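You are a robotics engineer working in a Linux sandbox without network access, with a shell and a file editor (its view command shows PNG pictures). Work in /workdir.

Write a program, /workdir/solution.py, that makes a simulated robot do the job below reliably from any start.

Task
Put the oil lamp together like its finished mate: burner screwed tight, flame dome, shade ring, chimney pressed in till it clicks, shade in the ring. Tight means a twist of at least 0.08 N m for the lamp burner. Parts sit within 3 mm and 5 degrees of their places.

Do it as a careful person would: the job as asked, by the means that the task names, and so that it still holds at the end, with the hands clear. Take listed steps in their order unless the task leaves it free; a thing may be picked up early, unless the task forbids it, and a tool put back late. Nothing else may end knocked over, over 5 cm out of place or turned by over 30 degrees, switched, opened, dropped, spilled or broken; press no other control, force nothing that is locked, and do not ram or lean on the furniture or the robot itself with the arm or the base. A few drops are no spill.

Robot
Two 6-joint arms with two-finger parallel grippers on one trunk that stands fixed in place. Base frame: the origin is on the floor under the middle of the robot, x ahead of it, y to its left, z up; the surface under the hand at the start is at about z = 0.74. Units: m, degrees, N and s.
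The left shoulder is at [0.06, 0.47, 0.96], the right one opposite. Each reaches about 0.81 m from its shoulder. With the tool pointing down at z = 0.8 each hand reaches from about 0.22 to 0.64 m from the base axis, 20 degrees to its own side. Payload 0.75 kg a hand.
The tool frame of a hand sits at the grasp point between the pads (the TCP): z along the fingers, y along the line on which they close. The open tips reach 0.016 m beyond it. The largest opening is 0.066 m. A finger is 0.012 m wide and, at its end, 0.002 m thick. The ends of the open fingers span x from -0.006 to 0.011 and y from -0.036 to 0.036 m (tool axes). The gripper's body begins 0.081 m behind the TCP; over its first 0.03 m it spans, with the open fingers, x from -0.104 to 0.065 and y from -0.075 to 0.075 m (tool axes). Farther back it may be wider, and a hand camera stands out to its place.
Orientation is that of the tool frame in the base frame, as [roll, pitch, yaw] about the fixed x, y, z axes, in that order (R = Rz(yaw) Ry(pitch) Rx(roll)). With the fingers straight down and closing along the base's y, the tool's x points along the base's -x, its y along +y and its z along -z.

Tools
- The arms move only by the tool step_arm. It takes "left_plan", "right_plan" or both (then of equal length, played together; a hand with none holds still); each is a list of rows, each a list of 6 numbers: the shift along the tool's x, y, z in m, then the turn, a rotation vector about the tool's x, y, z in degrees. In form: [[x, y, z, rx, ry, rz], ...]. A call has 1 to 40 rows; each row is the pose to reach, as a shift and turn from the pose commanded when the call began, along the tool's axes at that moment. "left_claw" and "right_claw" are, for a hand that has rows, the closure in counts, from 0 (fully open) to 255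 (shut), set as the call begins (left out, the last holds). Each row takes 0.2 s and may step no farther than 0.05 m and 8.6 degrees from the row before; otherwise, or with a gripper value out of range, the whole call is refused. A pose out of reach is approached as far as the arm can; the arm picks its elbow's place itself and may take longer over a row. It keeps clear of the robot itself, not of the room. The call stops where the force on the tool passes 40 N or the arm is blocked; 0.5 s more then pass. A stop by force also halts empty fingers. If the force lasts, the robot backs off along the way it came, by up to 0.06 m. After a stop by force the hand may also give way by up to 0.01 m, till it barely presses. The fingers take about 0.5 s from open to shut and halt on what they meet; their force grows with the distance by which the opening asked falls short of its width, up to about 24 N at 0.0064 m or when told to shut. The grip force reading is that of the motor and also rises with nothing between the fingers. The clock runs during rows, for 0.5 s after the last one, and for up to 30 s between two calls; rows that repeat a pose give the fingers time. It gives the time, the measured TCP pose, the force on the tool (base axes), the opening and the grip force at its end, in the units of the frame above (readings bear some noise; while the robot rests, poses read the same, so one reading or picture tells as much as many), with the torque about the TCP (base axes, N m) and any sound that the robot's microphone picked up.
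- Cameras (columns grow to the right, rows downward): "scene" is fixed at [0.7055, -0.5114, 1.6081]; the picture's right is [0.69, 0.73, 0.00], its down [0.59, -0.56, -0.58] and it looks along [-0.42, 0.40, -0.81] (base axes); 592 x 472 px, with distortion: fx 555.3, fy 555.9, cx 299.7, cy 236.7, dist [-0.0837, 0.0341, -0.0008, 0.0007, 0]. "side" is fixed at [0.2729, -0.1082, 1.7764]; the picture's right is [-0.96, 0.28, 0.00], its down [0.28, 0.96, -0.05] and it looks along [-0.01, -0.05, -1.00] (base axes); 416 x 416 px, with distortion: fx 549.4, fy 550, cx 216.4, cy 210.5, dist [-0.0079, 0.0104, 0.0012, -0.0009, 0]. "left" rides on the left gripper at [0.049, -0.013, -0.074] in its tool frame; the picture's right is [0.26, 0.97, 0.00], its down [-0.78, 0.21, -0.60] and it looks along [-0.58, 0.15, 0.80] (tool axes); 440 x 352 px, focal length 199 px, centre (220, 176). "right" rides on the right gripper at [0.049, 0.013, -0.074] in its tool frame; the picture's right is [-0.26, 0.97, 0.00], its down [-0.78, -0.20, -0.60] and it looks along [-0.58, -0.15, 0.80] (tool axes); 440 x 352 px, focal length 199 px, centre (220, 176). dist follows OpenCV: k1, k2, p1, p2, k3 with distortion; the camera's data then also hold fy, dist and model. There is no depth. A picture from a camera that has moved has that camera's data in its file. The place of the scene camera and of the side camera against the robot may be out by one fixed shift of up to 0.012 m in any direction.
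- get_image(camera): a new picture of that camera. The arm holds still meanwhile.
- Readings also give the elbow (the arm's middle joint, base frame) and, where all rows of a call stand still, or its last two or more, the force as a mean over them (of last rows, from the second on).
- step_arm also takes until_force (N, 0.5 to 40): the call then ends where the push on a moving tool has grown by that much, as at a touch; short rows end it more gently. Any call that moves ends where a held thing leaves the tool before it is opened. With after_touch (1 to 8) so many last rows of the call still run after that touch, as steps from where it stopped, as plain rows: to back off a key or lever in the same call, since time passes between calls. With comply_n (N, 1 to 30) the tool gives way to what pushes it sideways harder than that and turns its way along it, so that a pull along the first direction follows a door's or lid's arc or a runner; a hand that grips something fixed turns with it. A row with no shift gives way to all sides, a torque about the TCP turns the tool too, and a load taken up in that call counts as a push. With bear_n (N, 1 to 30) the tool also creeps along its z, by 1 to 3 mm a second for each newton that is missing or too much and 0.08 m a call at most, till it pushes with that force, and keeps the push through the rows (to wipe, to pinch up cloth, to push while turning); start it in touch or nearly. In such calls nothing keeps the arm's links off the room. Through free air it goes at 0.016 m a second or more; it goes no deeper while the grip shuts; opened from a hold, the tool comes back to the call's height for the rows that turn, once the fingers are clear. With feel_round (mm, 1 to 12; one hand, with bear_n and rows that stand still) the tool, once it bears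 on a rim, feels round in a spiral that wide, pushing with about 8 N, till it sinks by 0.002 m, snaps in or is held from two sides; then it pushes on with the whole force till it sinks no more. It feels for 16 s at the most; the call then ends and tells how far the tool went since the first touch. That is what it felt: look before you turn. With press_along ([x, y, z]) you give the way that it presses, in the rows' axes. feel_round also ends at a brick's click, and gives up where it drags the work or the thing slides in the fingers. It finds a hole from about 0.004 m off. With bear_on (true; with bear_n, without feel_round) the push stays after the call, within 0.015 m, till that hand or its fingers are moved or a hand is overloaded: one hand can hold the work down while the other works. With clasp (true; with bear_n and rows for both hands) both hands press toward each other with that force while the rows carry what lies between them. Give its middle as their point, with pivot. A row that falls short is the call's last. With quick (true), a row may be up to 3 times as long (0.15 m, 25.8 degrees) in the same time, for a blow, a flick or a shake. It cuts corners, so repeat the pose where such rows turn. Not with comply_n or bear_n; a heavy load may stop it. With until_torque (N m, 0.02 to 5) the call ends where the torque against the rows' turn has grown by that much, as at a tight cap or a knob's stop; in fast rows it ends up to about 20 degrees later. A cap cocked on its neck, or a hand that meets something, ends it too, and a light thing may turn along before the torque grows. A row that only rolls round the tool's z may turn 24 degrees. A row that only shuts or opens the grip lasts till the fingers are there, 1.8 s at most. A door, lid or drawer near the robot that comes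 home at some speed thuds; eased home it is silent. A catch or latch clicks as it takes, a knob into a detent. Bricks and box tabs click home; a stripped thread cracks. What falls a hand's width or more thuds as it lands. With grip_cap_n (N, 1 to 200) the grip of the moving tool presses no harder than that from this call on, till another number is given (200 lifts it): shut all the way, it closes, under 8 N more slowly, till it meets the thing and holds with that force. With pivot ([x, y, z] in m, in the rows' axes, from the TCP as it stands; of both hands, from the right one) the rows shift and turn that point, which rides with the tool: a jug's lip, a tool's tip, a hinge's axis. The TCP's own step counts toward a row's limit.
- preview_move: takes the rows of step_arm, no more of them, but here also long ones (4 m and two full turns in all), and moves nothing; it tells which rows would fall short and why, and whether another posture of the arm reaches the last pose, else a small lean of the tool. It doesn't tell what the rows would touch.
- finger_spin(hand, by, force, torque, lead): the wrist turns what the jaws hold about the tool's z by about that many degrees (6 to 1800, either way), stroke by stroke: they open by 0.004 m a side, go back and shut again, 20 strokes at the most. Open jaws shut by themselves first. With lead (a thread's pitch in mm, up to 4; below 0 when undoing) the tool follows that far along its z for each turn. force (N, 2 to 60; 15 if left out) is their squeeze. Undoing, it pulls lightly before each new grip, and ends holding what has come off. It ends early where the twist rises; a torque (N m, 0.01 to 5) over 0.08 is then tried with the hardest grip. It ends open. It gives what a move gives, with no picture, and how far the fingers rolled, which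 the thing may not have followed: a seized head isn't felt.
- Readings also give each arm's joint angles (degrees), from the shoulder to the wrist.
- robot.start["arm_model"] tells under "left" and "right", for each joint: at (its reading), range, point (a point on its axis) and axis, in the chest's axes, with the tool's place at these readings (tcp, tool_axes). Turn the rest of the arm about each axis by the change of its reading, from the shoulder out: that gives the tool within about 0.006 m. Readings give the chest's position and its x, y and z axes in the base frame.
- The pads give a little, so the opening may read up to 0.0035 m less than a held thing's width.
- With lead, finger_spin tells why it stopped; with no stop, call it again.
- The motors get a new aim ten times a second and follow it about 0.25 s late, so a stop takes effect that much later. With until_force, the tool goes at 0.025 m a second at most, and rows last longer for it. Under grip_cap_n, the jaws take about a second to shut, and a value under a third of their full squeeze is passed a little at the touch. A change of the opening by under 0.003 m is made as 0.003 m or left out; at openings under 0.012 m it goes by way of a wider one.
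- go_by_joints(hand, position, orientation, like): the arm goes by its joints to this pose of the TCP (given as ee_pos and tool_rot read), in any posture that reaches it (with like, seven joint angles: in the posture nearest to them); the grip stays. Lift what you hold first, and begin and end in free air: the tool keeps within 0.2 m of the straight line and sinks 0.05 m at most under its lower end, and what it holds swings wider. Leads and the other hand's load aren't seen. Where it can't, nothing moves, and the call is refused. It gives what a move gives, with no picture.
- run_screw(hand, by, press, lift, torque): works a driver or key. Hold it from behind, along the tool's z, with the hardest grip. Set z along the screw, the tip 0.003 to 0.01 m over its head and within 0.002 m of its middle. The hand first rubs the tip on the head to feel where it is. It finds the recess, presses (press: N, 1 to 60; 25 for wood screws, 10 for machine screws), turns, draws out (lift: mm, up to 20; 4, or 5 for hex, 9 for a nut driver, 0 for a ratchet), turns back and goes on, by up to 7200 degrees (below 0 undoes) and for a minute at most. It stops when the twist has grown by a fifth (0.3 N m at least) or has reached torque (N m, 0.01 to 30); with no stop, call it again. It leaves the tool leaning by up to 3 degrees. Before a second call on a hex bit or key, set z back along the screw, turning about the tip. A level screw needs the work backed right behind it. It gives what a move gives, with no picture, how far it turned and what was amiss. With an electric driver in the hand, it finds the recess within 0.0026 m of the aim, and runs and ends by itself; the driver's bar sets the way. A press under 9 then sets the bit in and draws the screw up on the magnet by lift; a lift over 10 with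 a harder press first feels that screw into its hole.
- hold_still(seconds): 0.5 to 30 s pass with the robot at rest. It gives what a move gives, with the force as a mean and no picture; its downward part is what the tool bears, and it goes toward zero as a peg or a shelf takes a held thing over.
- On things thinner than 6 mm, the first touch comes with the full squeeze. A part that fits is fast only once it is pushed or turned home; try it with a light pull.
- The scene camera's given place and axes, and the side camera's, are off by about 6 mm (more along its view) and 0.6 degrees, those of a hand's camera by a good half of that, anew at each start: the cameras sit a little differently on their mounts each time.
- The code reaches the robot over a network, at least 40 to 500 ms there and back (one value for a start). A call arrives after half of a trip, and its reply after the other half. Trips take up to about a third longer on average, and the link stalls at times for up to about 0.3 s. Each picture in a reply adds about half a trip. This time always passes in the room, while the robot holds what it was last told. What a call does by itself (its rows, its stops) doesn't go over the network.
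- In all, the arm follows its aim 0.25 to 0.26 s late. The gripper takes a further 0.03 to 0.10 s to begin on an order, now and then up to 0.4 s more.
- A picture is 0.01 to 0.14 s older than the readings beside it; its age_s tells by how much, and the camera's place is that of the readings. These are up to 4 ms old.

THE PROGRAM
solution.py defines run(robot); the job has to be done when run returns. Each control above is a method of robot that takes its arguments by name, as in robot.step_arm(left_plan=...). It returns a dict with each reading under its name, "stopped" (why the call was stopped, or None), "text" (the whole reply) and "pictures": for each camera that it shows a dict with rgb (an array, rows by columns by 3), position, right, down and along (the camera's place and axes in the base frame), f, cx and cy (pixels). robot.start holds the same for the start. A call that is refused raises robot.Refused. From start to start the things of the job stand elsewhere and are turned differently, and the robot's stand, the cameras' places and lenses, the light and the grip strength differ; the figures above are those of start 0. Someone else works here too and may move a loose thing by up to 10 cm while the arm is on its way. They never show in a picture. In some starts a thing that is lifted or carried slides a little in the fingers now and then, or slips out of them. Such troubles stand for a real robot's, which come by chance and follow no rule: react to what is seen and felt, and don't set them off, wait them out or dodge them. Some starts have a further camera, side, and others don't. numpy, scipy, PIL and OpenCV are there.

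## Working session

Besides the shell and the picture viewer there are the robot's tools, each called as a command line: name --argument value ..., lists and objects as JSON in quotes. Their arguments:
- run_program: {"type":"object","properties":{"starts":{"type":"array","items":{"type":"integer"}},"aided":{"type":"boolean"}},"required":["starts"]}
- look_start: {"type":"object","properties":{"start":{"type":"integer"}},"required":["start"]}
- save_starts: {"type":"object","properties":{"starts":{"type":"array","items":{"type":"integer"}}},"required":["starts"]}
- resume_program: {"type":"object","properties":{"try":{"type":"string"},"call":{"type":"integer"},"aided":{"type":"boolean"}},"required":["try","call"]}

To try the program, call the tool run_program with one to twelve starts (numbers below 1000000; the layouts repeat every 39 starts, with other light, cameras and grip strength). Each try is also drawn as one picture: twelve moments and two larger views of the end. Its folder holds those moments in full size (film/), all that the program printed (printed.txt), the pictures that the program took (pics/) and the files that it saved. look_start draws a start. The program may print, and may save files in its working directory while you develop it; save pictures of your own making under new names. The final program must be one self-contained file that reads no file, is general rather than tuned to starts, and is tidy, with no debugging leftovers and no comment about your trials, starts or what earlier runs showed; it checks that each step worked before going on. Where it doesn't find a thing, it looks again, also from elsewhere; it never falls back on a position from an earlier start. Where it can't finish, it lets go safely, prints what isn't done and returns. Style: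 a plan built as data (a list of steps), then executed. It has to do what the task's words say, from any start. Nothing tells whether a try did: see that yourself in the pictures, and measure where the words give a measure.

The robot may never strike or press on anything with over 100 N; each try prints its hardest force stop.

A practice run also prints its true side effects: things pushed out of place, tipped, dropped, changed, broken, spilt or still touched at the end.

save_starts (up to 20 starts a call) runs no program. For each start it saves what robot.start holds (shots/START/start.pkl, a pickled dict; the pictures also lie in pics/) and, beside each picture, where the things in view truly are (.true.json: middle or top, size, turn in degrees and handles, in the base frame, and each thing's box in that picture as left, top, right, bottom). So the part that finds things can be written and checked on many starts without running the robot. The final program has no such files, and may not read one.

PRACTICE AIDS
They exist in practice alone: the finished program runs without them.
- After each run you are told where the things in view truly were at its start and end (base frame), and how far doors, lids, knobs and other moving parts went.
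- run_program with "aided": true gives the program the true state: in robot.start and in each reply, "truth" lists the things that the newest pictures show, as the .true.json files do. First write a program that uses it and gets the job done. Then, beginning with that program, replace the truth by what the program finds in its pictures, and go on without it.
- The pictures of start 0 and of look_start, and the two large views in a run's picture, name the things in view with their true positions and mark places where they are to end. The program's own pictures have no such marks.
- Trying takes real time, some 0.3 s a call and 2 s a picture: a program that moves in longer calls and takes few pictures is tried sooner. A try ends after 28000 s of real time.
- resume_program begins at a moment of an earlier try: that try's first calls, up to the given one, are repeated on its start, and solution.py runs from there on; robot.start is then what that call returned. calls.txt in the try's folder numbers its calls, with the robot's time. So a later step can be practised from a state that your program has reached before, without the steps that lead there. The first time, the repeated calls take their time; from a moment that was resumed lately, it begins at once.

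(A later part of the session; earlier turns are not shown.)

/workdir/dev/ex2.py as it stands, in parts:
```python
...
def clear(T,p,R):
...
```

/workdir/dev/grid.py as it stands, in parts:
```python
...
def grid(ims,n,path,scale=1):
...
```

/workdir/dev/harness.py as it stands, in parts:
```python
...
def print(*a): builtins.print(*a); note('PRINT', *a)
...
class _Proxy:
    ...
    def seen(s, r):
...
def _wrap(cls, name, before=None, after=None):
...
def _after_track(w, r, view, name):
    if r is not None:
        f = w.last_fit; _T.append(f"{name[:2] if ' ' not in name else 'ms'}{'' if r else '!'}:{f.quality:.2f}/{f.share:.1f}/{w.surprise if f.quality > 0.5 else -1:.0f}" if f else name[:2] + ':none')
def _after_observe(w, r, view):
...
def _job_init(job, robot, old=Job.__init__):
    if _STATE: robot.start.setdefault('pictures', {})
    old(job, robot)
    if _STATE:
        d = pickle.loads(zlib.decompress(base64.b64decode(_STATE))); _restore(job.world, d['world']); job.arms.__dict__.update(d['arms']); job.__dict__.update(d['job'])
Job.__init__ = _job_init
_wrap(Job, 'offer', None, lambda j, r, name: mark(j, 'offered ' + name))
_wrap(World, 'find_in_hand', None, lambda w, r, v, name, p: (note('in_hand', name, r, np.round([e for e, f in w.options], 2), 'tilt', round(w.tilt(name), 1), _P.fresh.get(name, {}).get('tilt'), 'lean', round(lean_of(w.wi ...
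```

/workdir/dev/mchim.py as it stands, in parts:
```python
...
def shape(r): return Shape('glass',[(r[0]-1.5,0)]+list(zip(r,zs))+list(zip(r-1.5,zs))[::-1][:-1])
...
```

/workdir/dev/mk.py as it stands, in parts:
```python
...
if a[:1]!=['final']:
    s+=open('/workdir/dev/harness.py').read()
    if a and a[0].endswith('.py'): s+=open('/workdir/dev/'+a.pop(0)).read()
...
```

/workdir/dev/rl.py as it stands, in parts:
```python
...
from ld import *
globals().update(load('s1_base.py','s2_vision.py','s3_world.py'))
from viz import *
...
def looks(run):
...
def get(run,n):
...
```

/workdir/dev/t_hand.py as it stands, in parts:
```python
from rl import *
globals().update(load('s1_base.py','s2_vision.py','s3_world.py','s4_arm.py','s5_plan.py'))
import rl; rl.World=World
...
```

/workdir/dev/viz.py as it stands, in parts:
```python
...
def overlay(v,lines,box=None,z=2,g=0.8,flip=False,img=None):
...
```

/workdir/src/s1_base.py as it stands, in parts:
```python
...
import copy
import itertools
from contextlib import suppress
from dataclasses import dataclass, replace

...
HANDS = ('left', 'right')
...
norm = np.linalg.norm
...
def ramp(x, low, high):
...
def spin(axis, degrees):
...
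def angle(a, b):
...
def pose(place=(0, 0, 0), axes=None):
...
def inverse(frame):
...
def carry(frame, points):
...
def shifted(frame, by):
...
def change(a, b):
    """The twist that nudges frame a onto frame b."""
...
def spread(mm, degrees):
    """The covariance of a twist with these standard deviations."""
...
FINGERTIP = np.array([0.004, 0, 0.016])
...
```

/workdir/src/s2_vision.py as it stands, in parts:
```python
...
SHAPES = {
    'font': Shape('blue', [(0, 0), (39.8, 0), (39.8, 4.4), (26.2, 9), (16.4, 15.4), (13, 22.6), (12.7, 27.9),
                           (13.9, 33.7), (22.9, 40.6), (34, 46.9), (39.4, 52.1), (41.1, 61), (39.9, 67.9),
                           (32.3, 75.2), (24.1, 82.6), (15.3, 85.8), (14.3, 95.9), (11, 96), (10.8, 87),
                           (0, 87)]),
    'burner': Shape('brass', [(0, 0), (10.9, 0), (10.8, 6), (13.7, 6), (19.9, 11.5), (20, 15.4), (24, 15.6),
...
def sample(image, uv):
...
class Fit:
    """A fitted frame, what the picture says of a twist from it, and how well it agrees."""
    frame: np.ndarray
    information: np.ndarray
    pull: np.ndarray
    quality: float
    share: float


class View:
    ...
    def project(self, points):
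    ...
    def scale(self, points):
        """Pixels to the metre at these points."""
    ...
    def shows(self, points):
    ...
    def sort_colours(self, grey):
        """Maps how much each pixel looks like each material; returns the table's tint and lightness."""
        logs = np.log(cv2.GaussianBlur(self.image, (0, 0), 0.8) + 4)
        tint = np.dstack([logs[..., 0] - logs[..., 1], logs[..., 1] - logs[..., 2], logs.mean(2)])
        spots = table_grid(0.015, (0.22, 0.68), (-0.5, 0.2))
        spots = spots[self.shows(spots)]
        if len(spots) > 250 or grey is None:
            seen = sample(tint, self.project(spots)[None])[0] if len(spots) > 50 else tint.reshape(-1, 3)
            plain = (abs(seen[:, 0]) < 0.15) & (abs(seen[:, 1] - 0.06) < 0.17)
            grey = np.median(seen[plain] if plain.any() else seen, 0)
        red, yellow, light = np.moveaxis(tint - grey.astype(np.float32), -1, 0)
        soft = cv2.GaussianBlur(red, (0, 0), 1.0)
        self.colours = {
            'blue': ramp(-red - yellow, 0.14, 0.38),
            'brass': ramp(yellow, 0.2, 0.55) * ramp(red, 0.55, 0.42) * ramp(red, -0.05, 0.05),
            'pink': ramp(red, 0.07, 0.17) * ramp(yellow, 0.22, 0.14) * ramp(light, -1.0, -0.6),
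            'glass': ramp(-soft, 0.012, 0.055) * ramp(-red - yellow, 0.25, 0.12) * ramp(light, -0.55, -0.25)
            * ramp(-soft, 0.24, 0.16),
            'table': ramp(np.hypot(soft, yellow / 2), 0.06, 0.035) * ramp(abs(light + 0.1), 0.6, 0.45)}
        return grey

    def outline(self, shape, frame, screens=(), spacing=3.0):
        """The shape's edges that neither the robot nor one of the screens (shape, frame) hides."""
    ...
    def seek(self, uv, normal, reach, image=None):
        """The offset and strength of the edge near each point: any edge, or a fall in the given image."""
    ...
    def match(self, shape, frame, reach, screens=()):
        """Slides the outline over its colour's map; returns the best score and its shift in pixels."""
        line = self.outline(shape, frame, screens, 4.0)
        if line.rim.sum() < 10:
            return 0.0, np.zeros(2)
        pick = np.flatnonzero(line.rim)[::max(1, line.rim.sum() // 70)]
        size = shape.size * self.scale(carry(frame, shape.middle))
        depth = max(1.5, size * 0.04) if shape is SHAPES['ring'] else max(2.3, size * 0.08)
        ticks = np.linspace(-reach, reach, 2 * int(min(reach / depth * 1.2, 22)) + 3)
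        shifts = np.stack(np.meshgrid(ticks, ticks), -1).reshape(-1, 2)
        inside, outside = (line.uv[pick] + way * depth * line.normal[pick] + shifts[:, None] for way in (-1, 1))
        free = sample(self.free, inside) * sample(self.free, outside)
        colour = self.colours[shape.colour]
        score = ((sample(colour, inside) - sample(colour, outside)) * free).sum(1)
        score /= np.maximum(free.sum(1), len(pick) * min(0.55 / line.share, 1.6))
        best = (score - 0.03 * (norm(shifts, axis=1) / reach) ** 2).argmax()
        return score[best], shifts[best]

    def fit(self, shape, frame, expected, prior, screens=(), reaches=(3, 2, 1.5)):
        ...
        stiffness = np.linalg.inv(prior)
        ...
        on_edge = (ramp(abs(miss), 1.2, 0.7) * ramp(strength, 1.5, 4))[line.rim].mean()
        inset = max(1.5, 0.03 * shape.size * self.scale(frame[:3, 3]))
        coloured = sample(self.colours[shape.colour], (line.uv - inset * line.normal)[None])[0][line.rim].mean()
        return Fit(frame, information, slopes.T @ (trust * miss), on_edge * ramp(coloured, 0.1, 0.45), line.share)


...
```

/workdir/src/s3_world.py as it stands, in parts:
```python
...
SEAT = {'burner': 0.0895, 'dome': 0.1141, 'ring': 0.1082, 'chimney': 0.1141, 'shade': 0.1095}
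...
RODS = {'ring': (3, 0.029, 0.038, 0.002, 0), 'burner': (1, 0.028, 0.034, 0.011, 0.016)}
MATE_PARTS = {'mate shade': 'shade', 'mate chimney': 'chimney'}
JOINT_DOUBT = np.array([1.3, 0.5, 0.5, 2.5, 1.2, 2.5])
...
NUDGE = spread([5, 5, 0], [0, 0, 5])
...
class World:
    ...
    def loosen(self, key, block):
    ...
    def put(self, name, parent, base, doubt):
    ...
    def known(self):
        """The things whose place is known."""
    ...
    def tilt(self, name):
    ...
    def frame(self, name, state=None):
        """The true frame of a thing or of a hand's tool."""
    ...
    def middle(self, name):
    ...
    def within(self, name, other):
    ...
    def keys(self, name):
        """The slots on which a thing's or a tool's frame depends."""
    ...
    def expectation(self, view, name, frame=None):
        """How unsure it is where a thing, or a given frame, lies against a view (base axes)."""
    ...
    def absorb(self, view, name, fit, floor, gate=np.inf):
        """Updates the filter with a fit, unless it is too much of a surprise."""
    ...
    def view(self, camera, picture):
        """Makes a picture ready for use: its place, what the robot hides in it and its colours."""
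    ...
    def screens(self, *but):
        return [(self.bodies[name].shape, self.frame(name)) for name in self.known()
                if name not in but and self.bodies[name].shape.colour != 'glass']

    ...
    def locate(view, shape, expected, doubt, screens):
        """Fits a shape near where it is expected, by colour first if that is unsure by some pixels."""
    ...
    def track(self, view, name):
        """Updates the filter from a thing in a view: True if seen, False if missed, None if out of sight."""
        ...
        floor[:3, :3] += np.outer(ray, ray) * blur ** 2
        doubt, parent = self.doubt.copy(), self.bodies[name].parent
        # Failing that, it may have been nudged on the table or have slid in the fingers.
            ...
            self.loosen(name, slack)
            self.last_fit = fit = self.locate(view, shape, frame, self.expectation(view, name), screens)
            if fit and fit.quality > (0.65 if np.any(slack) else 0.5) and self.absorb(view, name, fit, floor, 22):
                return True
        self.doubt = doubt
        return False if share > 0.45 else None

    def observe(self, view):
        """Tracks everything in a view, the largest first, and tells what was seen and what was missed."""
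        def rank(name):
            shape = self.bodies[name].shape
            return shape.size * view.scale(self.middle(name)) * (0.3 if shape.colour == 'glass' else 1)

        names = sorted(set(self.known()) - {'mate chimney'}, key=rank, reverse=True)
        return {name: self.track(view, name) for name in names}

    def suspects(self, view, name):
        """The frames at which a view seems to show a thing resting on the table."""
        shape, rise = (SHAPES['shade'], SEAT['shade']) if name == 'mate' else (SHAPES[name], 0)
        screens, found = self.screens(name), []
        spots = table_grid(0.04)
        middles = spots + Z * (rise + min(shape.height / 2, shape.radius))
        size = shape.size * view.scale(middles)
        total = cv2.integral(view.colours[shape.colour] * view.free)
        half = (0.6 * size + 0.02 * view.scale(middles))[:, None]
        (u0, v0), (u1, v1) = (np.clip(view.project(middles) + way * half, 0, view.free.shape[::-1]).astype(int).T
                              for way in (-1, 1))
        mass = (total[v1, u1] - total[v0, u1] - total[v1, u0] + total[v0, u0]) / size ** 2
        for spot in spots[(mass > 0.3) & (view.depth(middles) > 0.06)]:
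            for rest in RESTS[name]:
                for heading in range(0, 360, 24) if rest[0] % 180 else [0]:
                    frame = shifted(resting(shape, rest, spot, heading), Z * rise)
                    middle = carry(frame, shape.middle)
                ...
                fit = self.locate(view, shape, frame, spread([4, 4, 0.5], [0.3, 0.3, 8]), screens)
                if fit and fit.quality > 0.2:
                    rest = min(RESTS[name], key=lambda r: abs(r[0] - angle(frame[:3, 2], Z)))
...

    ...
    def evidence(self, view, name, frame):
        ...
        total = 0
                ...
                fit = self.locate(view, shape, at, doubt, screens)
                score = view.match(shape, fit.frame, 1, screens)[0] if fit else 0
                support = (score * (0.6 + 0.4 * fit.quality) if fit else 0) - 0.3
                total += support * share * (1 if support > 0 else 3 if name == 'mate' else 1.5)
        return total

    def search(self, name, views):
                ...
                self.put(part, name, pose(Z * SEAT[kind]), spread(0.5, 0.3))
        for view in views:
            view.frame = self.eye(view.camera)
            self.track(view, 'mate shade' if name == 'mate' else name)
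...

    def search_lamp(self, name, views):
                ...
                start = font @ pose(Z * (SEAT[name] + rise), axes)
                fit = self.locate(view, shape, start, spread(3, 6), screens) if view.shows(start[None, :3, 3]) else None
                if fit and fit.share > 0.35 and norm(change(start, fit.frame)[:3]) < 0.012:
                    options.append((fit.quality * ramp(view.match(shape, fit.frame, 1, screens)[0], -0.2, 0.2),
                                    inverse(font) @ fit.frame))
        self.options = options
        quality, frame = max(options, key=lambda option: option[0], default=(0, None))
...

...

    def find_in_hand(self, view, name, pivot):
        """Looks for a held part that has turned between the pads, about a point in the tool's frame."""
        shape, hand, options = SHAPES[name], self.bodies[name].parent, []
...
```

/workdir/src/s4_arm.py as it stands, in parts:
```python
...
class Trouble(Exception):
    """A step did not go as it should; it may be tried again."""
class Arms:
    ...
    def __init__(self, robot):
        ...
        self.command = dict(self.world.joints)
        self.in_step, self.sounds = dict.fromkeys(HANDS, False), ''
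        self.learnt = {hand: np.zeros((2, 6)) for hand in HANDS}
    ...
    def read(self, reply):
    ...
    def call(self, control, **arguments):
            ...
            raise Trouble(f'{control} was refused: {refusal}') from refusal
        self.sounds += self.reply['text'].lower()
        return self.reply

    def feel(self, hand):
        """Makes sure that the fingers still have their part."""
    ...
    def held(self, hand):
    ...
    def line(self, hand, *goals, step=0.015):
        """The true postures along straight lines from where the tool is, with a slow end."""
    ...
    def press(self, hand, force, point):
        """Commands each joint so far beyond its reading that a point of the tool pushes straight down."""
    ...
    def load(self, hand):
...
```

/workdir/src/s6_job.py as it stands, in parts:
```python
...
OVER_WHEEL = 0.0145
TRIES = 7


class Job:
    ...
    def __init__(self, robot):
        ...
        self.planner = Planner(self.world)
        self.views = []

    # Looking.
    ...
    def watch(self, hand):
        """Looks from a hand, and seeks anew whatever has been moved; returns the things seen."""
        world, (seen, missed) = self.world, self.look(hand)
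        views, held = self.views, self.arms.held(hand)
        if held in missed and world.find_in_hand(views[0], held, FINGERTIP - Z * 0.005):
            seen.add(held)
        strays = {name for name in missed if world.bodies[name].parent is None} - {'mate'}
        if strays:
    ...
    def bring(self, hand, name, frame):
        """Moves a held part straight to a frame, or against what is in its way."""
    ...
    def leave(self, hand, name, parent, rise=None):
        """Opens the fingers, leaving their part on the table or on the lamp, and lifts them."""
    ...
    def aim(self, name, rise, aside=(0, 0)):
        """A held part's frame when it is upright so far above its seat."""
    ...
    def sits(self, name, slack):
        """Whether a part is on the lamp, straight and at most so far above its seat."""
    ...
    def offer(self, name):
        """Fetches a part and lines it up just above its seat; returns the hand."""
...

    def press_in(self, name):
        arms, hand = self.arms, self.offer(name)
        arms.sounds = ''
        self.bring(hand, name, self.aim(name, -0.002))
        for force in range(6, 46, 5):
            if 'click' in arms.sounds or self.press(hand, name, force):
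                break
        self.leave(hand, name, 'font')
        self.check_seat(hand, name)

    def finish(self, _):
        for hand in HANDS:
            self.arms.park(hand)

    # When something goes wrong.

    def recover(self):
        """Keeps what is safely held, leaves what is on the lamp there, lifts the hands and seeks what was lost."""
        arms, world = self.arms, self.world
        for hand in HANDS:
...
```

View /workdir/out/g.png

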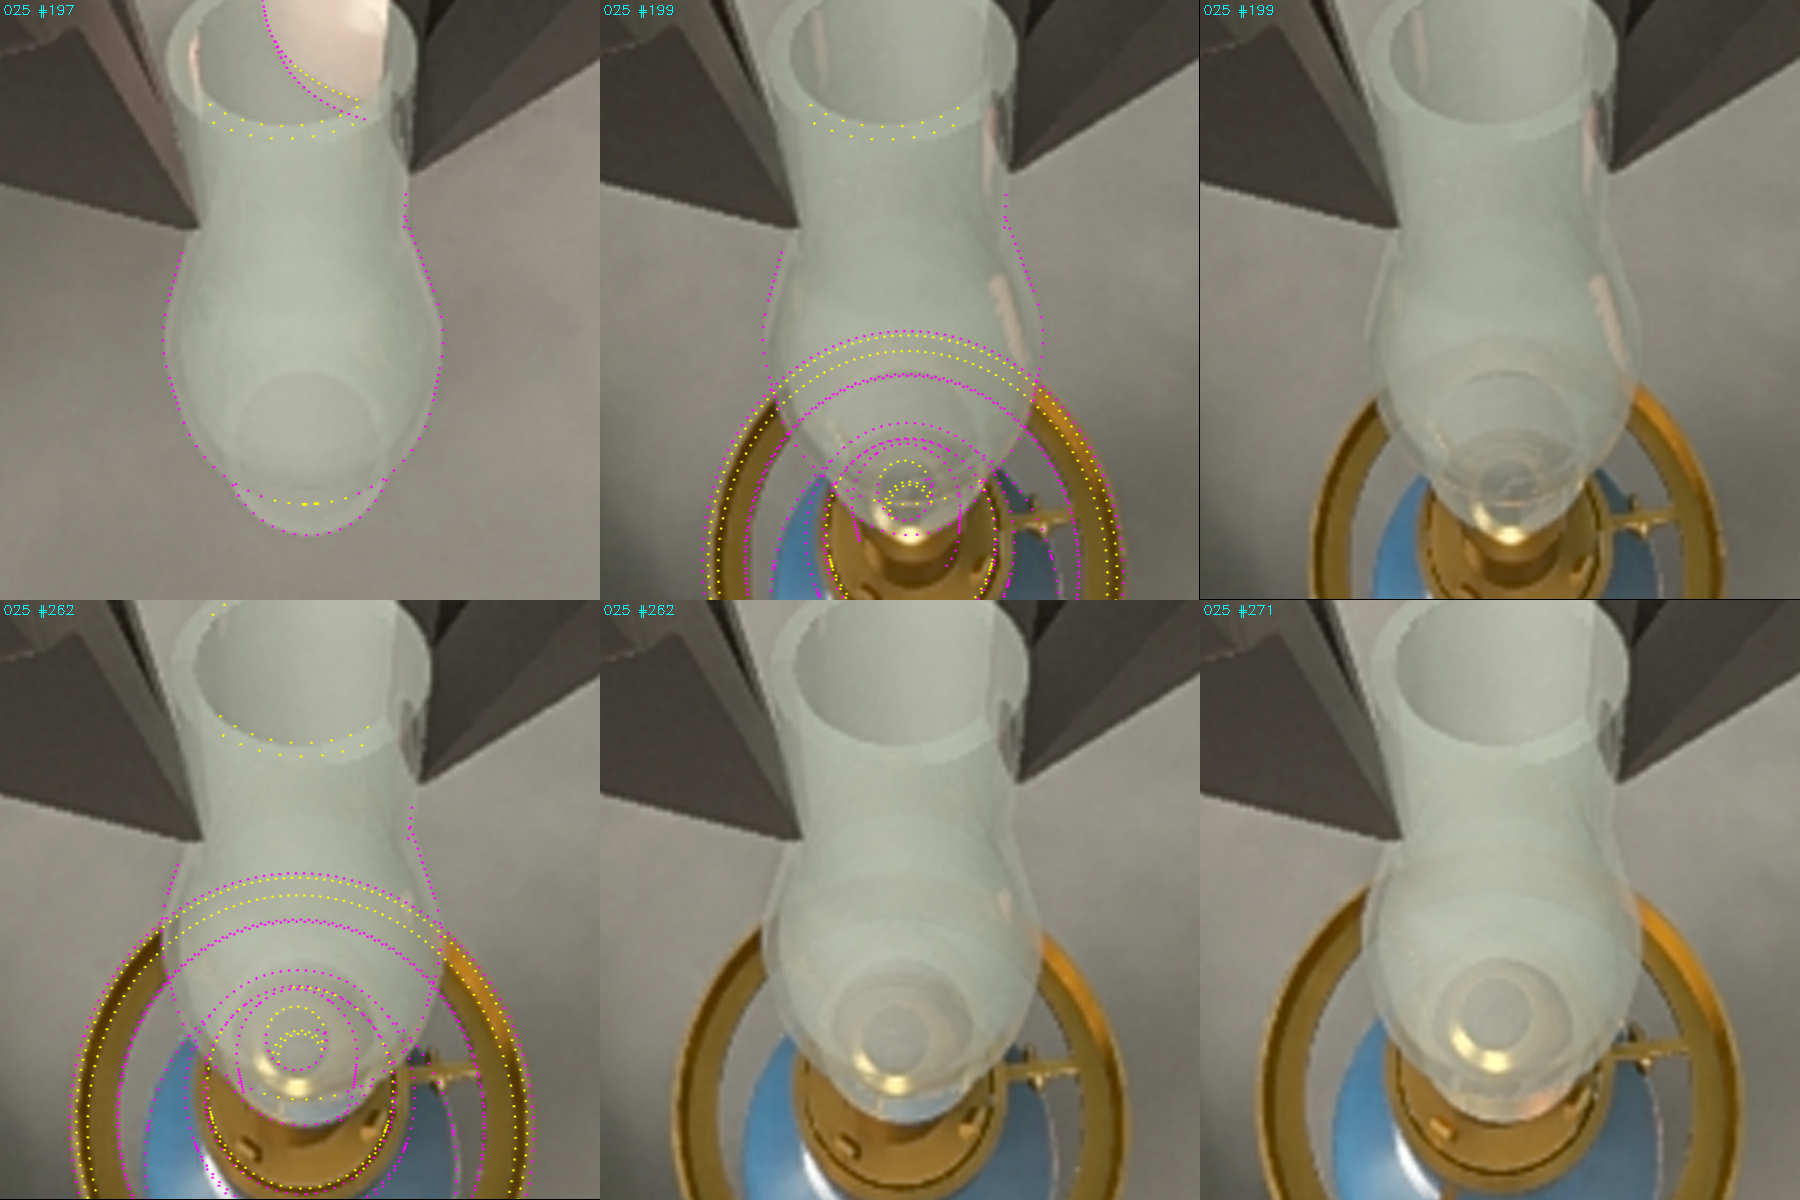

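```bash
cd /workdir; python3 - <<'E'
p='src/s2_vision.py'; s=open(p).read()
s=s.replace("        inset = max(1.5, 0.03 * shape.size * self.scale(frame[:3, 3]))\n",
"        inset = max(1.5, (0.075 if shape.colour == 'glass' else 0.03) * shape.size * self.scale(frame[:3, 3]))\n")
open(p,'w').write(s)
p='src/s3_world.py'; s=open(p).read()
s=s.replace("""        return [(self.bodies[name].shape, self.frame(name)) for name in self.known()
                if name not in but and self.bodies[name].shape.colour != 'glass']""","""        return [(self.bodies[name].shape, self.frame(name)) for name in self.known() if name not in but]""")
open(p,'w').write(s)
E
cd dev; cat > t_glass.py <<'E'
from rl import *
globals().update(load('s1_base.py','s2_vision.py','s3_world.py','s4_arm.py','s5_plan.py'))
import rl; rl.World=World
w0,v0,_=get('025',197); w0.observe(v0); held=w0.within('chimney','right')
ims=[]
for n in (199,209,214,224,228,240,242,254,262,271,274,277,282,294,297,299,300,302,304,307,314):
    w,v,truth=get('025',n)
    if n<290: w.put('chimney','right',held,spread(1,1))
    else: w.put('chimney','font',pose(Z*SEAT['chimney']),spread(1,1.5))
    Q={}
    for k in sorted(w.known(),key=lambda k:k=='chimney'):
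        if k!='mate chimney':
            r=w.track(v,k)
            if r is not None: Q[k[:2]]=(r,round(w.last_fit.quality,2) if w.last_fit else None)
    f=w.frame('chimney'); L=v.outline(SHAPES['chimney'],f,w.screens('chimney'),2)
    s=''
    if n<290:
        t=w.tilt('chimney'); r=w.find_in_hand(v,'chimney',FINGERTIP-Z*0.008); s=f'tilt {t:.1f} -> {w.tilt("chimney"):.1f} {r} {max(e for e,f in w.options):.2f}'
    print(n,v.camera,Q,s,truth.get('chimney',{}).get('tilt'))
    if n in (294,297,299,300,304,307):
        m=w.middle('chimney'); u=v.project(m); r=0.08*v.scale(m)
        ims+=[overlay(v,[(L,(0,0,255))],np.r_[u-r,u+r],150/r,flip=v.camera in HANDS)]
        ims+=[overlay(v,[],np.r_[u-r,u+r],150/r,flip=v.camera in HANDS,img=v.colours['glass'])]
grid(ims,6,'/workdir/out/g.png')
E
python3 t_glass.py
```

```text
199 right {'sh': (True, np.float64(0.93)), 'fo': (True, np.float64(0.93)), 'do': (True, np.float64(0.86)), 'ri': (True, np.float64(0.75)), 'ch': (True, np.float64(0.73))} tilt 0.5 -> 1.6 True 1.16 1
209 right {'sh': (True, np.float64(0.91)), 'fo': (True, np.float64(0.93)), 'ri': (True, np.float64(0.86)), 'ch': (True, np.float64(0.75))} tilt 10.2 -> 10.1 True 1.15 10
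214 right {'sh': (True, np.float64(0.98)), 'fo': (True, np.float64(0.94)), 'ri': (True, np.float64(0.76)), 'ch': (True, np.float64(0.89))} tilt 0.5 -> 6.3 True 1.31 0
224 right {'sh': (True, np.float64(0.95)), 'fo': (True, np.float64(0.98)), 'ri': (True, np.float64(0.85)), 'ch': (True, np.float64(0.87))} tilt 13.9 -> 13.8 True 1.51 14
228 right {'sh': (True, np.float64(0.98)), 'fo': (True, np.float64(0.95)), 'ri': (True, np.float64(0.76)), 'ch': (True, np.float64(0.91))} tilt 0.4 -> 6.4 True 1.39 0
240 right {'sh': (True, np.float64(0.95)), 'fo': (True, np.float64(1.0)), 'ri': (True, np.float64(0.83)), 'ch': (True, np.float64(0.51))} tilt 15.1 -> 11.1 True 1.39 11
242 right {'sh': (True, np.float64(0.93)), 'fo': (True, np.float64(1.0)), 'ri': (True, np.float64(0.7)), 'ch': (False, np.float64(0.65))} tilt 17.1 -> 13.8 True 1.47 13
254 right {'sh': (True, np.float64(0.93)), 'fo': (True, np.float64(0.93)), 'ri': (True, np.float64(0.76)), 'ch': (True, np.float64(0.72))} tilt 4.6 -> 4.7 True 1.18 2
262 right {'sh': (True, np.float64(0.94)), 'fo': (True, np.float64(0.91)), 'ri': (True, np.float64(0.71)), 'ch': (True, np.float64(0.53))} tilt 2.9 -> 0.2 True 1.38 1
271 right {'sh': (True, np.float64(0.98)), 'fo': (True, np.float64(0.95)), 'ri': (True, np.float64(0.74)), 'ch': (False, np.float64(0.58))} tilt 3.4 -> 0.7 True 1.20 1
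274 right {'sh': (True, np.float64(0.92)), 'fo': (True, np.float64(0.93)), 'ri': (True, np.float64(0.75)), 'ch': (False, np.float64(0.58))} tilt 7.2 -> 1.7 True 1.12 2
277 right {'sh': (True, np.float64(0.94)), 'fo': (True, np.float64(0.94)), 'ri': (True, np.float64(0.87)), 'ch': (False, np.float64(0.36))} tilt 11.8 -> 2.4 True 1.04 2
282 right {'sh': (True, np.float64(0.93)), 'fo': (True, np.float64(0.86)), 'ch': (False, np.float64(0.4))} tilt 20.3 -> 17.4 True 1.03 8
294 right {'sh': (True, np.float64(0.96)), 'fo': (False, np.float64(0.0)), 'ri': (False, np.float64(0.01)), 'ch': (False, np.float64(0.01))}  0
297 right {'ma': (True, np.float64(0.75)), 'sh': (True, np.float64(0.95)), 'fo': (True, np.float64(0.89)), 'do': (True, np.float64(1.0)), 'ri': (True, np.float64(0.88)), 'ch': (False, np.float64(0.0))}  0
299 scene {'ma': (True, np.float64(0.75)), 'sh': (True, np.float64(0.92)), 'fo': (True, np.float64(0.91)), 'bu': (True, np.float64(0.68)), 'ri': (True, np.float64(0.79)), 'ch': (False, np.float64(0.48))}  0
300 side {'ma': (True, np.float64(0.96)), 'sh': (True, np.float64(0.97)), 'fo': (True, np.float64(0.69)), 'ri': (True, np.float64(0.93)), 'ch': (False, np.float64(0.0))}  0
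302 scene {'ma': (True, np.float64(0.75)), 'sh': (True, np.float64(0.93)), 'fo': (True, np.float64(0.95)), 'bu': (True, np.float64(0.71)), 'ri': (True, np.float64(0.8)), 'ch': (True, np.float64(0.64))}  0
304 right {'ma': (True, np.float64(0.84)), 'sh': (True, np.float64(0.96)), 'fo': (True, np.float64(0.91)), 'bu': (True, np.float64(0.61)), 'ri': (True, np.float64(0.89)), 'ch': (True, np.float64(0.74))}  0
307 right {'sh': (True, np.float64(0.94)), 'fo': (True, np.float64(0.94)), 'ri': (True, np.float64(0.78)), 'ch': (False, np.float64(0.04))}  0
314 right {'ma': (True, np.float64(0.92)), 'sh': (True, np.float64(1.0)), 'fo': (True, np.float64(0.92)), 'bu': (True, np.float64(0.54)), 'ri': (True, np.float64(0.89)), 'ch': (True, np.float64(0.77))}  0
```

View /workdir/out/g.png

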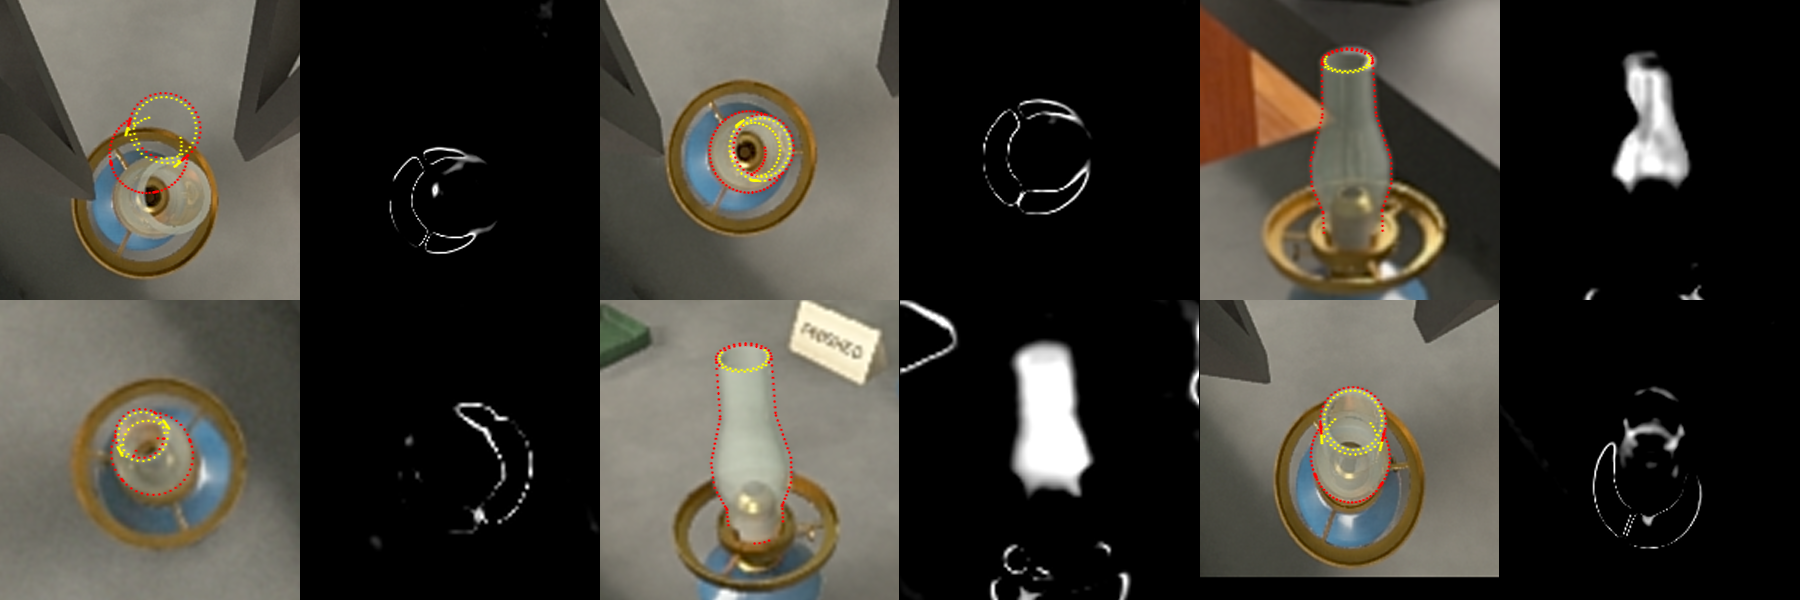

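```bash
cd /workdir; python3 - <<'E'
p='src/s2_vision.py'; s=open(p).read()
a=s.index("        inset = max(1.5, (0.075"); b=s.index("        return Fit(frame, information")
s=s[:a]+"""        inset = max(1.5, (0.075 if shape.colour == 'glass' else 0.03) * shape.size * self.scale(frame[:3, 3]))
        inside, outside = ((line.uv + way * inset * line.normal)[None, line.rim] for way in (-1, 1))
        coloured = sample(self.colours[shape.colour], inside)
        if shape.colour == 'glass':
            pale = self.colours['pale']
            coloured = np.maximum(coloured, sample(pale, inside) - sample(pale, outside))
"""+s[b:]
s=s.replace("on_edge * ramp(coloured, 0.1, 0.45), line.share)","on_edge * ramp(coloured.mean(), 0.1, 0.45),\n                   line.share)")
s=s.replace("""            'table': ramp(np.hypot(soft, yellow / 2), 0.06, 0.035) * ramp(abs(light + 0.1), 0.6, 0.45)}""",
"""            'pale': ramp(np.hypot(red, yellow), 0.55, 0.35) * ramp(light, -0.6, -0.2)}""")
open(p,'w').write(s)
E
grep -n "'table'" src/*.py; cd dev; sed -i "s/Q\[k\[:2\]\]=(r,round(w.last_fit.quality,2) if w.last_fit else None)/Q[k[:2]]=(int(r),round(float(w.last_fit.quality),2) if w.last_fit else None)/" t_glass.py; python3 t_glass.py; cat > t_hand2.py <<'E'
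from rl import *
globals().update(load('s1_base.py','s2_vision.py','s3_world.py','s4_arm.py','s5_plan.py'))
import rl; rl.World=World
def test(run,n,frm):
    w,v,truth=get(run,n); h=v.camera
    if frm:
        w0,v0,_=get(run,frm); w0.observe(v0); w.put('chimney',h,w0.within('chimney',h),spread(1.5,3))
    for k in w.known():
        if k not in('chimney','mate chimney'): w.track(v,k)
    shape=SHAPES['chimney']; pivot=FINGERTIP-Z*0.008; tool,held,screens=w.frame(h),w.within('chimney',h),w.screens('chimney'); o=[]
    for turn in range(-60,61,5):
        start = tool @ pose(pivot, spin(Y, turn)) @ shifted(held, -pivot)
        fit=w.locate(v,shape,start,spread(1.2,1.5),screens)
        if fit and fit.share>0.25:
            L=v.outline(shape,fit.frame,screens); off,st=v.seek(L.uv,L.normal,1.5); e=ramp(abs(off+.15),1.0,0.4)*ramp(st,1.5,4)
            o.append((turn,angle(fit.frame[:3,2],Z),fit.quality,v.match(shape,fit.frame,1,screens)[0],e.mean(),e.sum(),fit.share,norm(change(start,fit.frame)[:3])*1e3))
    o=np.array(o); print(run,n,'true',truth['chimney']['tilt'])
    for r in o[np.argsort(-o[:,2])[:4]]: print('   ',r)
for n in (182,184): test('022',n,180)
for n in (193,198): test('023',n,189)
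for n in (199,214,228,271,277): test('025',n,197)
test('025',178,176)
for n in (98,168,197): test('024',n,0)
E
python3 t_hand2.py
```

```text
199 right {'sh': (1, 0.93), 'fo': (1, 0.93), 'do': (1, 0.86), 'ri': (1, 0.75), 'ch': (1, 0.84)} tilt 0.5 -> 1.5 True 1.21 1
209 right {'sh': (1, 0.91), 'fo': (1, 0.93), 'ri': (1, 0.86), 'ch': (1, 0.86)} tilt 10.2 -> 10.1 True 1.25 10
214 right {'sh': (1, 0.98), 'fo': (1, 0.94), 'ri': (1, 0.76), 'ch': (1, 0.89)} tilt 0.5 -> 6.3 True 1.31 0
224 right {'sh': (1, 0.95), 'fo': (1, 0.98), 'ri': (1, 0.85), 'ch': (1, 0.87)} tilt 13.9 -> 13.8 True 1.51 14
228 right {'sh': (1, 0.98), 'fo': (1, 0.95), 'ri': (1, 0.76), 'ch': (1, 0.91)} tilt 0.4 -> 6.4 True 1.39 0
240 right {'sh': (1, 0.95), 'fo': (1, 1.0), 'ri': (1, 0.83), 'ch': (1, 0.61)} tilt 15.1 -> 11.1 True 1.39 11
242 right {'sh': (1, 0.93), 'fo': (1, 1.0), 'ri': (1, 0.7), 'ch': (0, 0.65)} tilt 17.1 -> 13.8 True 1.47 13
254 right {'sh': (1, 0.93), 'fo': (1, 0.93), 'ri': (1, 0.76), 'ch': (1, 0.72)} tilt 4.6 -> 4.7 True 1.18 2
262 right {'sh': (1, 0.94), 'fo': (1, 0.91), 'ri': (1, 0.71), 'ch': (1, 0.58)} tilt 2.9 -> 0.2 True 1.38 1
271 right {'sh': (1, 0.98), 'fo': (1, 0.95), 'ri': (1, 0.74), 'ch': (1, 0.53)} tilt 3.6 -> 0.7 True 1.35 1
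274 right {'sh': (1, 0.92), 'fo': (1, 0.93), 'ri': (1, 0.75), 'ch': (1, 0.55)} tilt 6.7 -> 1.7 True 1.34 2
277 right {'sh': (1, 0.94), 'fo': (1, 0.94), 'ri': (1, 0.87), 'ch': (0, 0.5)} tilt 11.8 -> 2.4 True 1.18 2
282 right {'sh': (1, 0.93), 'fo': (1, 0.86), 'ch': (0, 0.64)} tilt 20.3 -> 17.4 True 1.03 8
294 right {'sh': (1, 0.96), 'fo': (0, 0.0), 'ri': (0, 0.01), 'ch': (0, 0.14)}  0
297 right {'ma': (1, 0.75), 'sh': (1, 0.95), 'fo': (1, 0.89), 'do': (1, 1.0), 'ri': (1, 0.88), 'ch': (1, 0.86)}  0
299 scene {'ma': (1, 0.75), 'sh': (1, 0.92), 'fo': (1, 0.91), 'bu': (1, 0.68), 'ri': (1, 0.79), 'ch': (1, 0.91)}  0
300 side {'ma': (1, 0.96), 'sh': (1, 0.97), 'fo': (1, 0.69), 'ri': (1, 0.93), 'ch': (1, 0.78)}  0
302 scene {'ma': (1, 0.75), 'sh': (1, 0.93), 'fo': (1, 0.95), 'bu': (1, 0.71), 'ri': (1, 0.8), 'ch': (1, 0.93)}  0
304 right {'ma': (1, 0.84), 'sh': (1, 0.96), 'fo': (1, 0.91), 'bu': (1, 0.61), 'ri': (1, 0.89), 'ch': (1, 0.74)}  0
307 right {'sh': (1, 0.94), 'fo': (1, 0.94), 'ri': (1, 0.78), 'ch': (1, 0.91)}  0
314 right {'ma': (1, 0.92), 'sh': (1, 1.0), 'fo': (1, 0.92), 'bu': (1, 0.54), 'ri': (1, 0.89), 'ch': (1, 0.77)}  0
022 182 true 70
    [25.   69.49  0.92  0.57  0.6  66.12  0.54  5.85]
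    [30.   68.82  0.92  0.52  0.6  67.73  0.58  2.31]
    [60.   41.2   0.77  0.47  0.68 80.53  0.83 10.95]
    [35.   59.56  0.53  0.33  0.34 39.42  0.62  2.82]
022 184 true 26
    [25.   25.63  0.93  0.65  0.63 69.65  0.54  5.58]
    [30.   25.74  0.92  0.63  0.62 69.93  0.56  3.25]
    [55.   51.81  0.73  0.2   0.61 70.71  0.8   9.55]
    [60.   55.05  0.71  0.3   0.64 73.93  0.85 11.15]
023 193 true 60
    [35.   60.72  0.84  0.35  0.51 50.87  0.47  2.32]
    [40.   57.62  0.77  0.4   0.52 55.13  0.53  3.56]
    [-55.   156.75   0.57   0.09   0.46  18.04   0.28   2.24]
    [-60.   161.56   0.52   0.09   0.49  17.98   0.26   2.02]
023 198 true 61
    [35.   60.79  0.93  0.33  0.63 62.14  0.46  3.08]
    [-60.   161.61   0.57   0.13   0.44  16.     0.26   2.02]
    [-55.   156.29   0.41   0.12   0.34  12.91   0.27   2.88]
    [-50.   151.32   0.35   0.11   0.3   11.89   0.28   2.66]
025 199 true 1
    [ 0.    0.76  0.82  0.45  0.7  96.92  0.68  0.64]
    [-5.    2.46  0.68  0.51  0.51 63.93  0.66  3.58]
    [ 5.    6.69  0.57  0.34  0.38 54.32  0.72  0.84]
    [-10.    10.13   0.57   0.61   0.41  44.31   0.6    0.49]
025 214 true 0
    [ 0.    1.    0.82  0.49  0.6  81.79  0.66  0.75]
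    [ 5.    7.25  0.56  0.39  0.38 55.64  0.72  1.75]
    [-5.    2.13  0.54  0.5   0.41 51.37  0.66  3.39]
    [-15.    14.69   0.54   0.67   0.32  32.78   0.56   1.53]
025 228 true 0
    [ 0.    0.61  0.89  0.5   0.72 99.95  0.68  0.46]
    [-10.     8.41   0.58   0.53   0.42  46.79   0.61   5.05]
    [-5.    4.41  0.58  0.45  0.4  49.15  0.65  1.06]
    [-15.    15.4    0.57   0.67   0.38  36.53   0.54   2.49]
025 271 true 1
    [-5.    0.72  0.93  0.43  0.72 87.87  0.65  3.22]
    [ 5.    7.35  0.65  0.35  0.47 64.83  0.7   3.22]
    [-10.     5.95   0.62   0.49   0.42  45.     0.54   2.36]
    [-20.    17.77   0.59   0.48   0.4   36.95   0.55   1.73]
025 277 true 2
    [-15.     3.11   0.78   0.43   0.54  53.28   0.56   3.67]
    [10.   24.12  0.58  0.3   0.42 66.3   0.78  1.8 ]
    [-10.     2.34   0.55   0.42   0.41  47.47   0.63   3.38]
    [ 5.   17.96  0.52  0.3   0.35 54.68  0.76  2.28]
025 178 true 2
    [ 0.    2.07  0.88  0.43  0.72 76.56  0.5   3.84]
    [ 5.    2.96  0.69  0.42  0.49 52.34  0.49  3.33]
    [25.   23.73  0.57  0.17  0.31 29.55  0.47  1.85]
    [10.   10.7   0.56  0.34  0.3  25.    0.39  5.07]
024 98 true 97
    [-10.    90.88   0.86   0.61   0.77  46.08   0.43   3.64]
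    [-5.   97.78  0.8   0.64  0.73 43.2   0.43  1.58]
    [-20.    83.35   0.75   0.61   0.66  44.32   0.48   1.  ]
    [-15.    87.43   0.74   0.58   0.69  43.97   0.46   1.35]
024 168 true 97
    [-5.   96.37  0.87  0.77  0.83 62.26  0.54  3.24]
    [  0.   101.93   0.83   0.73   0.76  58.46   0.55   4.6 ]
    [-10.    91.41   0.79   0.73   0.75  52.91   0.52   4.1 ]
    [-15.    87.48   0.77   0.65   0.7   51.11   0.54   3.49]
024 197 true 96
    [ 15.   107.37   0.74   0.75   0.61  70.95   0.83   3.54]
    [  5.   102.38   0.73   0.73   0.62  71.91   0.85   1.25]
    [ 10.   104.66   0.72   0.75   0.61  70.94   0.85   1.63]
    [ 0.   91.96  0.67  0.7   0.57 65.41  0.83  3.29]
```

```bash
cd /workdir; python3 dev/tt.py 025 277 293 chimney font; python3 - <<'E'
p='src/s2_vision.py'; s=open(p).read()
s=s.replace('''    frame: np.ndarray
    information: np.ndarray
    pull: np.ndarray
    quality: float
    share: float
''','''    frame: np.ndarray
    information: np.ndarray = None
    pull: np.ndarray = None
    quality: float = 0.0
    share: float = 0.0
''')
s=s.replace('''            if line.rim.sum() < 10:
                return None
            by_colour''','''            if line.rim.sum() < 10:
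                return Fit(frame)
            by_colour''')
open(p,'w').write(s)
p='src/s3_world.py'; s=open(p).read()
a=s.index("        doubt, parent = self.doubt.copy(), self.bodies[name].parent"); b=s.index("    def observe(")
s=s[:a]+'''        self.last_fit = fit = self.locate(view, shape, frame, self.expectation(view, name), screens)
        if fit.quality > 0.72 and self.absorb(view, name, fit, floor, 22):
            return True
        if share > 0.4 and self.bodies[name].parent in (None, *HANDS):
            kept = self.bodies[name], self.state.copy(), self.doubt.copy()
            moved = self.refit(view, name, screens)
            if moved.quality > np.clip(fit.quality + 0.08, 0.65, 0.78) and self.absorb(view, name, moved, floor, 22):
                self.last_fit = moved
                return True
            self.bodies[name], self.state, self.doubt = kept
        if fit.quality > 0.5 and self.absorb(view, name, fit, floor, 22):
            return True
        return False if share > 0.45 else None

    def refit(self, view, name, screens):
        """Fits a thing anew that may have been nudged on the table, or have slid or turned in the fingers."""
        shape, hand, frame = self.bodies[name].shape, self.bodies[name].parent, self.frame(name)
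        self.loosen(name, spread(3, 6) if hand else NUDGE)
        fit = self.locate(view, shape, frame, self.expectation(view, name), screens)
        if hand and shape.height > 2 * shape.radius + 0.02:
            pads = self.frame(hand) @ pose(FINGERTIP - Z * 0.008)
            options = [(fit.quality + 0.05, fit)]
            for turn in range(-60, 61, 5):
                start = pads @ pose(axes=spin(Y, turn)) @ inverse(pads) @ frame
                turned = self.locate(view, shape, start, spread(1.2, 1.5), screens)
                options.append((turned.quality * (turned.share > 0.3) - abs(turn) / 500, turned))
            fit = max(options, key=lambda option: option[0])[1]
            self.put(name, hand, inverse(self.frame(hand)) @ fit.frame, spread(2, 3))
        return fit

'''+s[b:]
a=s.index("\n    def find_in_hand("); s=s[:a]
s=s.replace("if fit and fit.quality > 0.2:","if fit.quality > 0.2:")
s=s.replace("""                score = view.match(shape, fit.frame, 1, screens)[0] if fit else 0
                support = (score * (0.6 + 0.4 * fit.quality) if fit else 0) - 0.3
""","""                support = view.match(shape, fit.frame, 1, screens)[0] * (0.6 + 0.4 * fit.quality) - 0.3
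""")
s=s.replace("""                fit = self.locate(view, shape, start, spread(3, 6), screens) if view.shows(start[None, :3, 3]) else None
                if fit and fit.share > 0.35 and norm(change(start, fit.frame)[:3]) < 0.012:
                    options.append((fit.quality * ramp(view.match(shape, fit.frame, 1, screens)[0], -0.2, 0.2),
                                    inverse(font) @ fit.frame))
""","""                fit = self.locate(view, shape, start, spread(3, 6), screens)
                if fit.share > 0.35 and norm(change(start, fit.frame)[:3]) < 0.012:
                    options.append((fit.quality * ramp(view.match(shape, fit.frame, 1, screens)[0], -0.2, 0.1),
                                    inverse(font) @ fit.frame))
""").replace("""        for view in views:
            for rise, axes in itertools.product((0.002""","""        for view in [view for view in views if view.shows(carry(font, [Z * SEAT[name]]))]:
            for rise, axes in itertools.product((0.002""")
open(p,'w').write(s)
p='src/s6_job.py'; s=open(p).read()
s=s.replace("""        views, held = self.views, self.arms.held(hand)
        if held in missed and world.find_in_hand(views[0], held, FINGERTIP - Z * 0.005):
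            seen.add(held)
""","""        views = self.views
""")
a=s.index("    def press_in("); b=s.index("    def finish(")
s=s[:a]+'''    def press_in(self, name):
        arms, world = self.arms, self.world
        if not self.clicked:
            hand = self.offer(name)
            arms.sounds.clear()
            self.bring(hand, name, self.aim(name, -0.001))
            for force in range(5, 37, 4):
                if CLICKS & arms.sounds or self.press(hand, name, force):
                    break
            self.clicked = bool(CLICKS & arms.sounds)
            if not self.clicked:
                raise Trouble(f'the {name} has not clicked')
            self.leave(hand, name, 'font')
            world.put(name, 'font', pose(Z * SEAT[name]), spread(0.7, 1))
            self.watch(hand)
        if not self.sits(name, 0.003):
            raise Trouble(f'the {name} does not sit right')

'''+s[b:]
s=s.replace("        self.views = []\n","        self.views, self.clicked = [], False\n",1)
s=s.replace("TRIES = 7\n","CLICKS = {'click', 'snap'}\nTRIES = 7\n")
open(p,'w').write(s)
p='src/s4_arm.py'; s=open(p).read()
s=s.replace("dict.fromkeys(HANDS, False), ''","dict.fromkeys(HANDS, False), set()")
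s=s.replace("        self.sounds += self.reply['text'].lower()\n","""        for line in self.reply['text'].splitlines():
            self.sounds.update(re.findall('[a-z]+', line) if line.startswith('heard') else ())
""")
open(p,'w').write(s)
p='src/s1_base.py'; s=open(p).read()
s=s.replace("import itertools\n","import itertools\nimport re\n")
open(p,'w').write(s)
p='dev/harness.py'; s=open(p).read()
a=s.index("_wrap(World, 'find_in_hand'"); s=s[:a]
s=s.replace("if f else name[:2] + ':none')","if f.share else name[:2] + ':none')")
s=s.replace("job.arms.__dict__.update(d['arms']);","job.arms.__dict__.update(d['arms']); job.arms.sounds = set();")
open(p,'w').write(s)
import pickle
l,c=pickle.load(open('/workdir/runs/025_start2/looks.pkl','rb'))
for n,name,k,r in c:
    if n==285: print(r.keys(), r['text'][-200:], r.get('heard'))
E
python3 dev/mk.py 022_start2 164
```

```text
278 chimney [ 298. -124.  927.] y-15 t8; font [ 300. -122.  792.] y29 t6;
279 chimney [ 298. -124.  927.] y-15 t8; font [ 300. -122.  791.] y29 t5;
280 chimney [ 300. -122.  929.] y-15 t7; font [ 300. -121.  791.] y29 t4;
281 chimney [ 298. -124.  928.] y-15 t8; font [ 300. -122.  791.] y29 t5;
283 chimney [ 296. -127.  916.] y-16 t9; font [ 299. -124.  793.] y28 t8;
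284 chimney [ 301. -120.  910.] y-16 t2; font [ 303. -119.  788.] y27 t0;
285 chimney [ 303. -119.  908.] y-16 t0; font [ 303. -119.  788.] y27 t0;
286 chimney [ 303. -119.  908.] y-16 t0; font [ 303. -119.  788.] y27 t0;
287 chimney [ 304. -118.  908.] y-16 t1; font [ 303. -119.  788.] y27 t0;
288 chimney [ 305. -116.  909.] y-16 t1; font [ 304. -118.  789.] y27 t1;
289 chimney [ 306. -115.  909.] y-16 t2; font [ 304. -118.  789.] y27 t2;
290 chimney [ 306. -115.  909.] y-16 t2; font [ 304. -118.  789.] y27 t2;
291 chimney [ 306. -115.  909.] y-16 t2; font [ 304. -118.  789.] y27 t2;
292 chimney [ 304. -119.  908.] y-16 t0; font [ 304. -119.  788.] y27 t0;
293 chimney [ 304. -119.  908.] y-16 t0; font [ 304. -119.  788.] y27 t0;
dict_keys(['stopped', 'text', 'time', 'left_ee_pos', 'left_tool_rot', 'left_wrist_force', 'left_ft_torque', 'left_finger_gap', 'left_finger_force', 'left_joint angles', 'left_elbow', 'right_ee_pos', 'right_tool_rot', 'right_wrist_force', 'right_ft_torque', 'right_finger_gap', 'right_finger_force', 'right_joint angles', 'right_elbow', "right joints allow a turn about the tool's z of", 'chest position', 'chest axes', 'heard', 'truth']) 1679]
right joints allow a turn about the tool's z of: [180.0, -170.0]
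chest position: [-0.0002, -0.0, 0.9601]
chest axes: [[1.0, 0.0, 0.0001], [0.0, 1.0, -0.0001], [-0.0001, 0.0001, 1.0]]
heard: snap snap
```

```bash
cd /workdir; python3 - <<'E'
p='src/s4_arm.py'; s=open(p).read()
s=s.replace("dict.fromkeys(HANDS, False), set()","dict.fromkeys(HANDS, False), ''")
s=s.replace("""        for line in self.reply['text'].splitlines():
            self.sounds.update(re.findall('[a-z]+', line) if line.startswith('heard') else ())
""","""        self.sounds += str(self.reply.get('heard') or '')
""")
s=s.replace("""    def feel(self, hand):""","""    def heard_click(self):
        return 'click' in self.sounds or 'snap' in self.sounds

    def feel(self, hand):""")
open(p,'w').write(s)
p='src/s1_base.py'; s=open(p).read()
s=s.replace("import re\n","")
open(p,'w').write(s)
p='src/s6_job.py'; s=open(p).read()
s=s.replace("arms.sounds.clear()","arms.sounds = ''").replace("if CLICKS & arms.sounds or","if arms.heard_click() or").replace("bool(CLICKS & arms.sounds)","arms.heard_click()").replace("CLICKS = {'click', 'snap'}\n","")
open(p,'w').write(s)
p='dev/harness.py'; s=open(p).read()
s=s.replace(" job.arms.sounds = set();","")
open(p,'w').write(s)
E
python3 dev/mk.py 022_start2 164
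```

```text
(no output)
```

resume_program --try "022_start2" --call 164 --aided true

```text
start 2: the program ran to its end; ended at 482 s after 91 calls; force stops 0; side effects: none; picture: runs/026_start2/film.png
truly, at the start (base frame, m): china lamp font middle [0.298, -0.117, 0.788], turned 28.0 degrees; flame dome middle [0.206, -0.004, 0.753], turned 55.0 degrees; shade ring middle [0.379, 0.117, 0.744], turned 180.0 degrees; lamp shade middle [0.508, -0.273, 0.774], turned 86.0 degrees; lamp burner middle [0.492, -0.135, 0.76], turned -76.0 degrees; lamp chimney middle [0.506, 0.012, 0.76], turned -127.0 degrees; finished oil lamp middle [0.648, -0.02, 0.851], turned -120.0 degrees; new idler wheel middle [0.258, 0.35, 0.745], turned -90.0 degrees; cracked idler wheel middle [0.348, 0.345, 0.745], turned -90.0 degrees; green scrap tray middle [0.463, 0.325, 0.751], turned -90.0 degrees
truly, at the end (base frame, m): china lamp font middle [0.302, -0.118, 0.788], turned 29.0 degrees; flame dome middle [0.302, -0.118, 0.868], turned -56.0 degrees; shade ring middle [0.303, -0.118, 0.853], turned -129.0 degrees; lamp shade middle [0.303, -0.117, 0.885], turned 132.0 degrees; lamp burner middle [0.306, -0.121, 0.849], turned -35.0 degrees; lamp chimney middle [0.302, -0.118, 0.908], turned -12.0 degrees; portable record player middle [0.378, 0.54, 0.796], turned -90.0 degrees; new idler wheel middle [0.258, 0.35, 0.745], turned -90.0 degrees; cracked idler wheel middle [0.348, 0.345, 0.745], turned -90.0 degrees; green scrap tray middle [0.463, 0.325, 0.751], turned -90.0 degrees
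Trouble when I came to set the shade in the ring: the shade does not sit right.
The lamp is put together.
```

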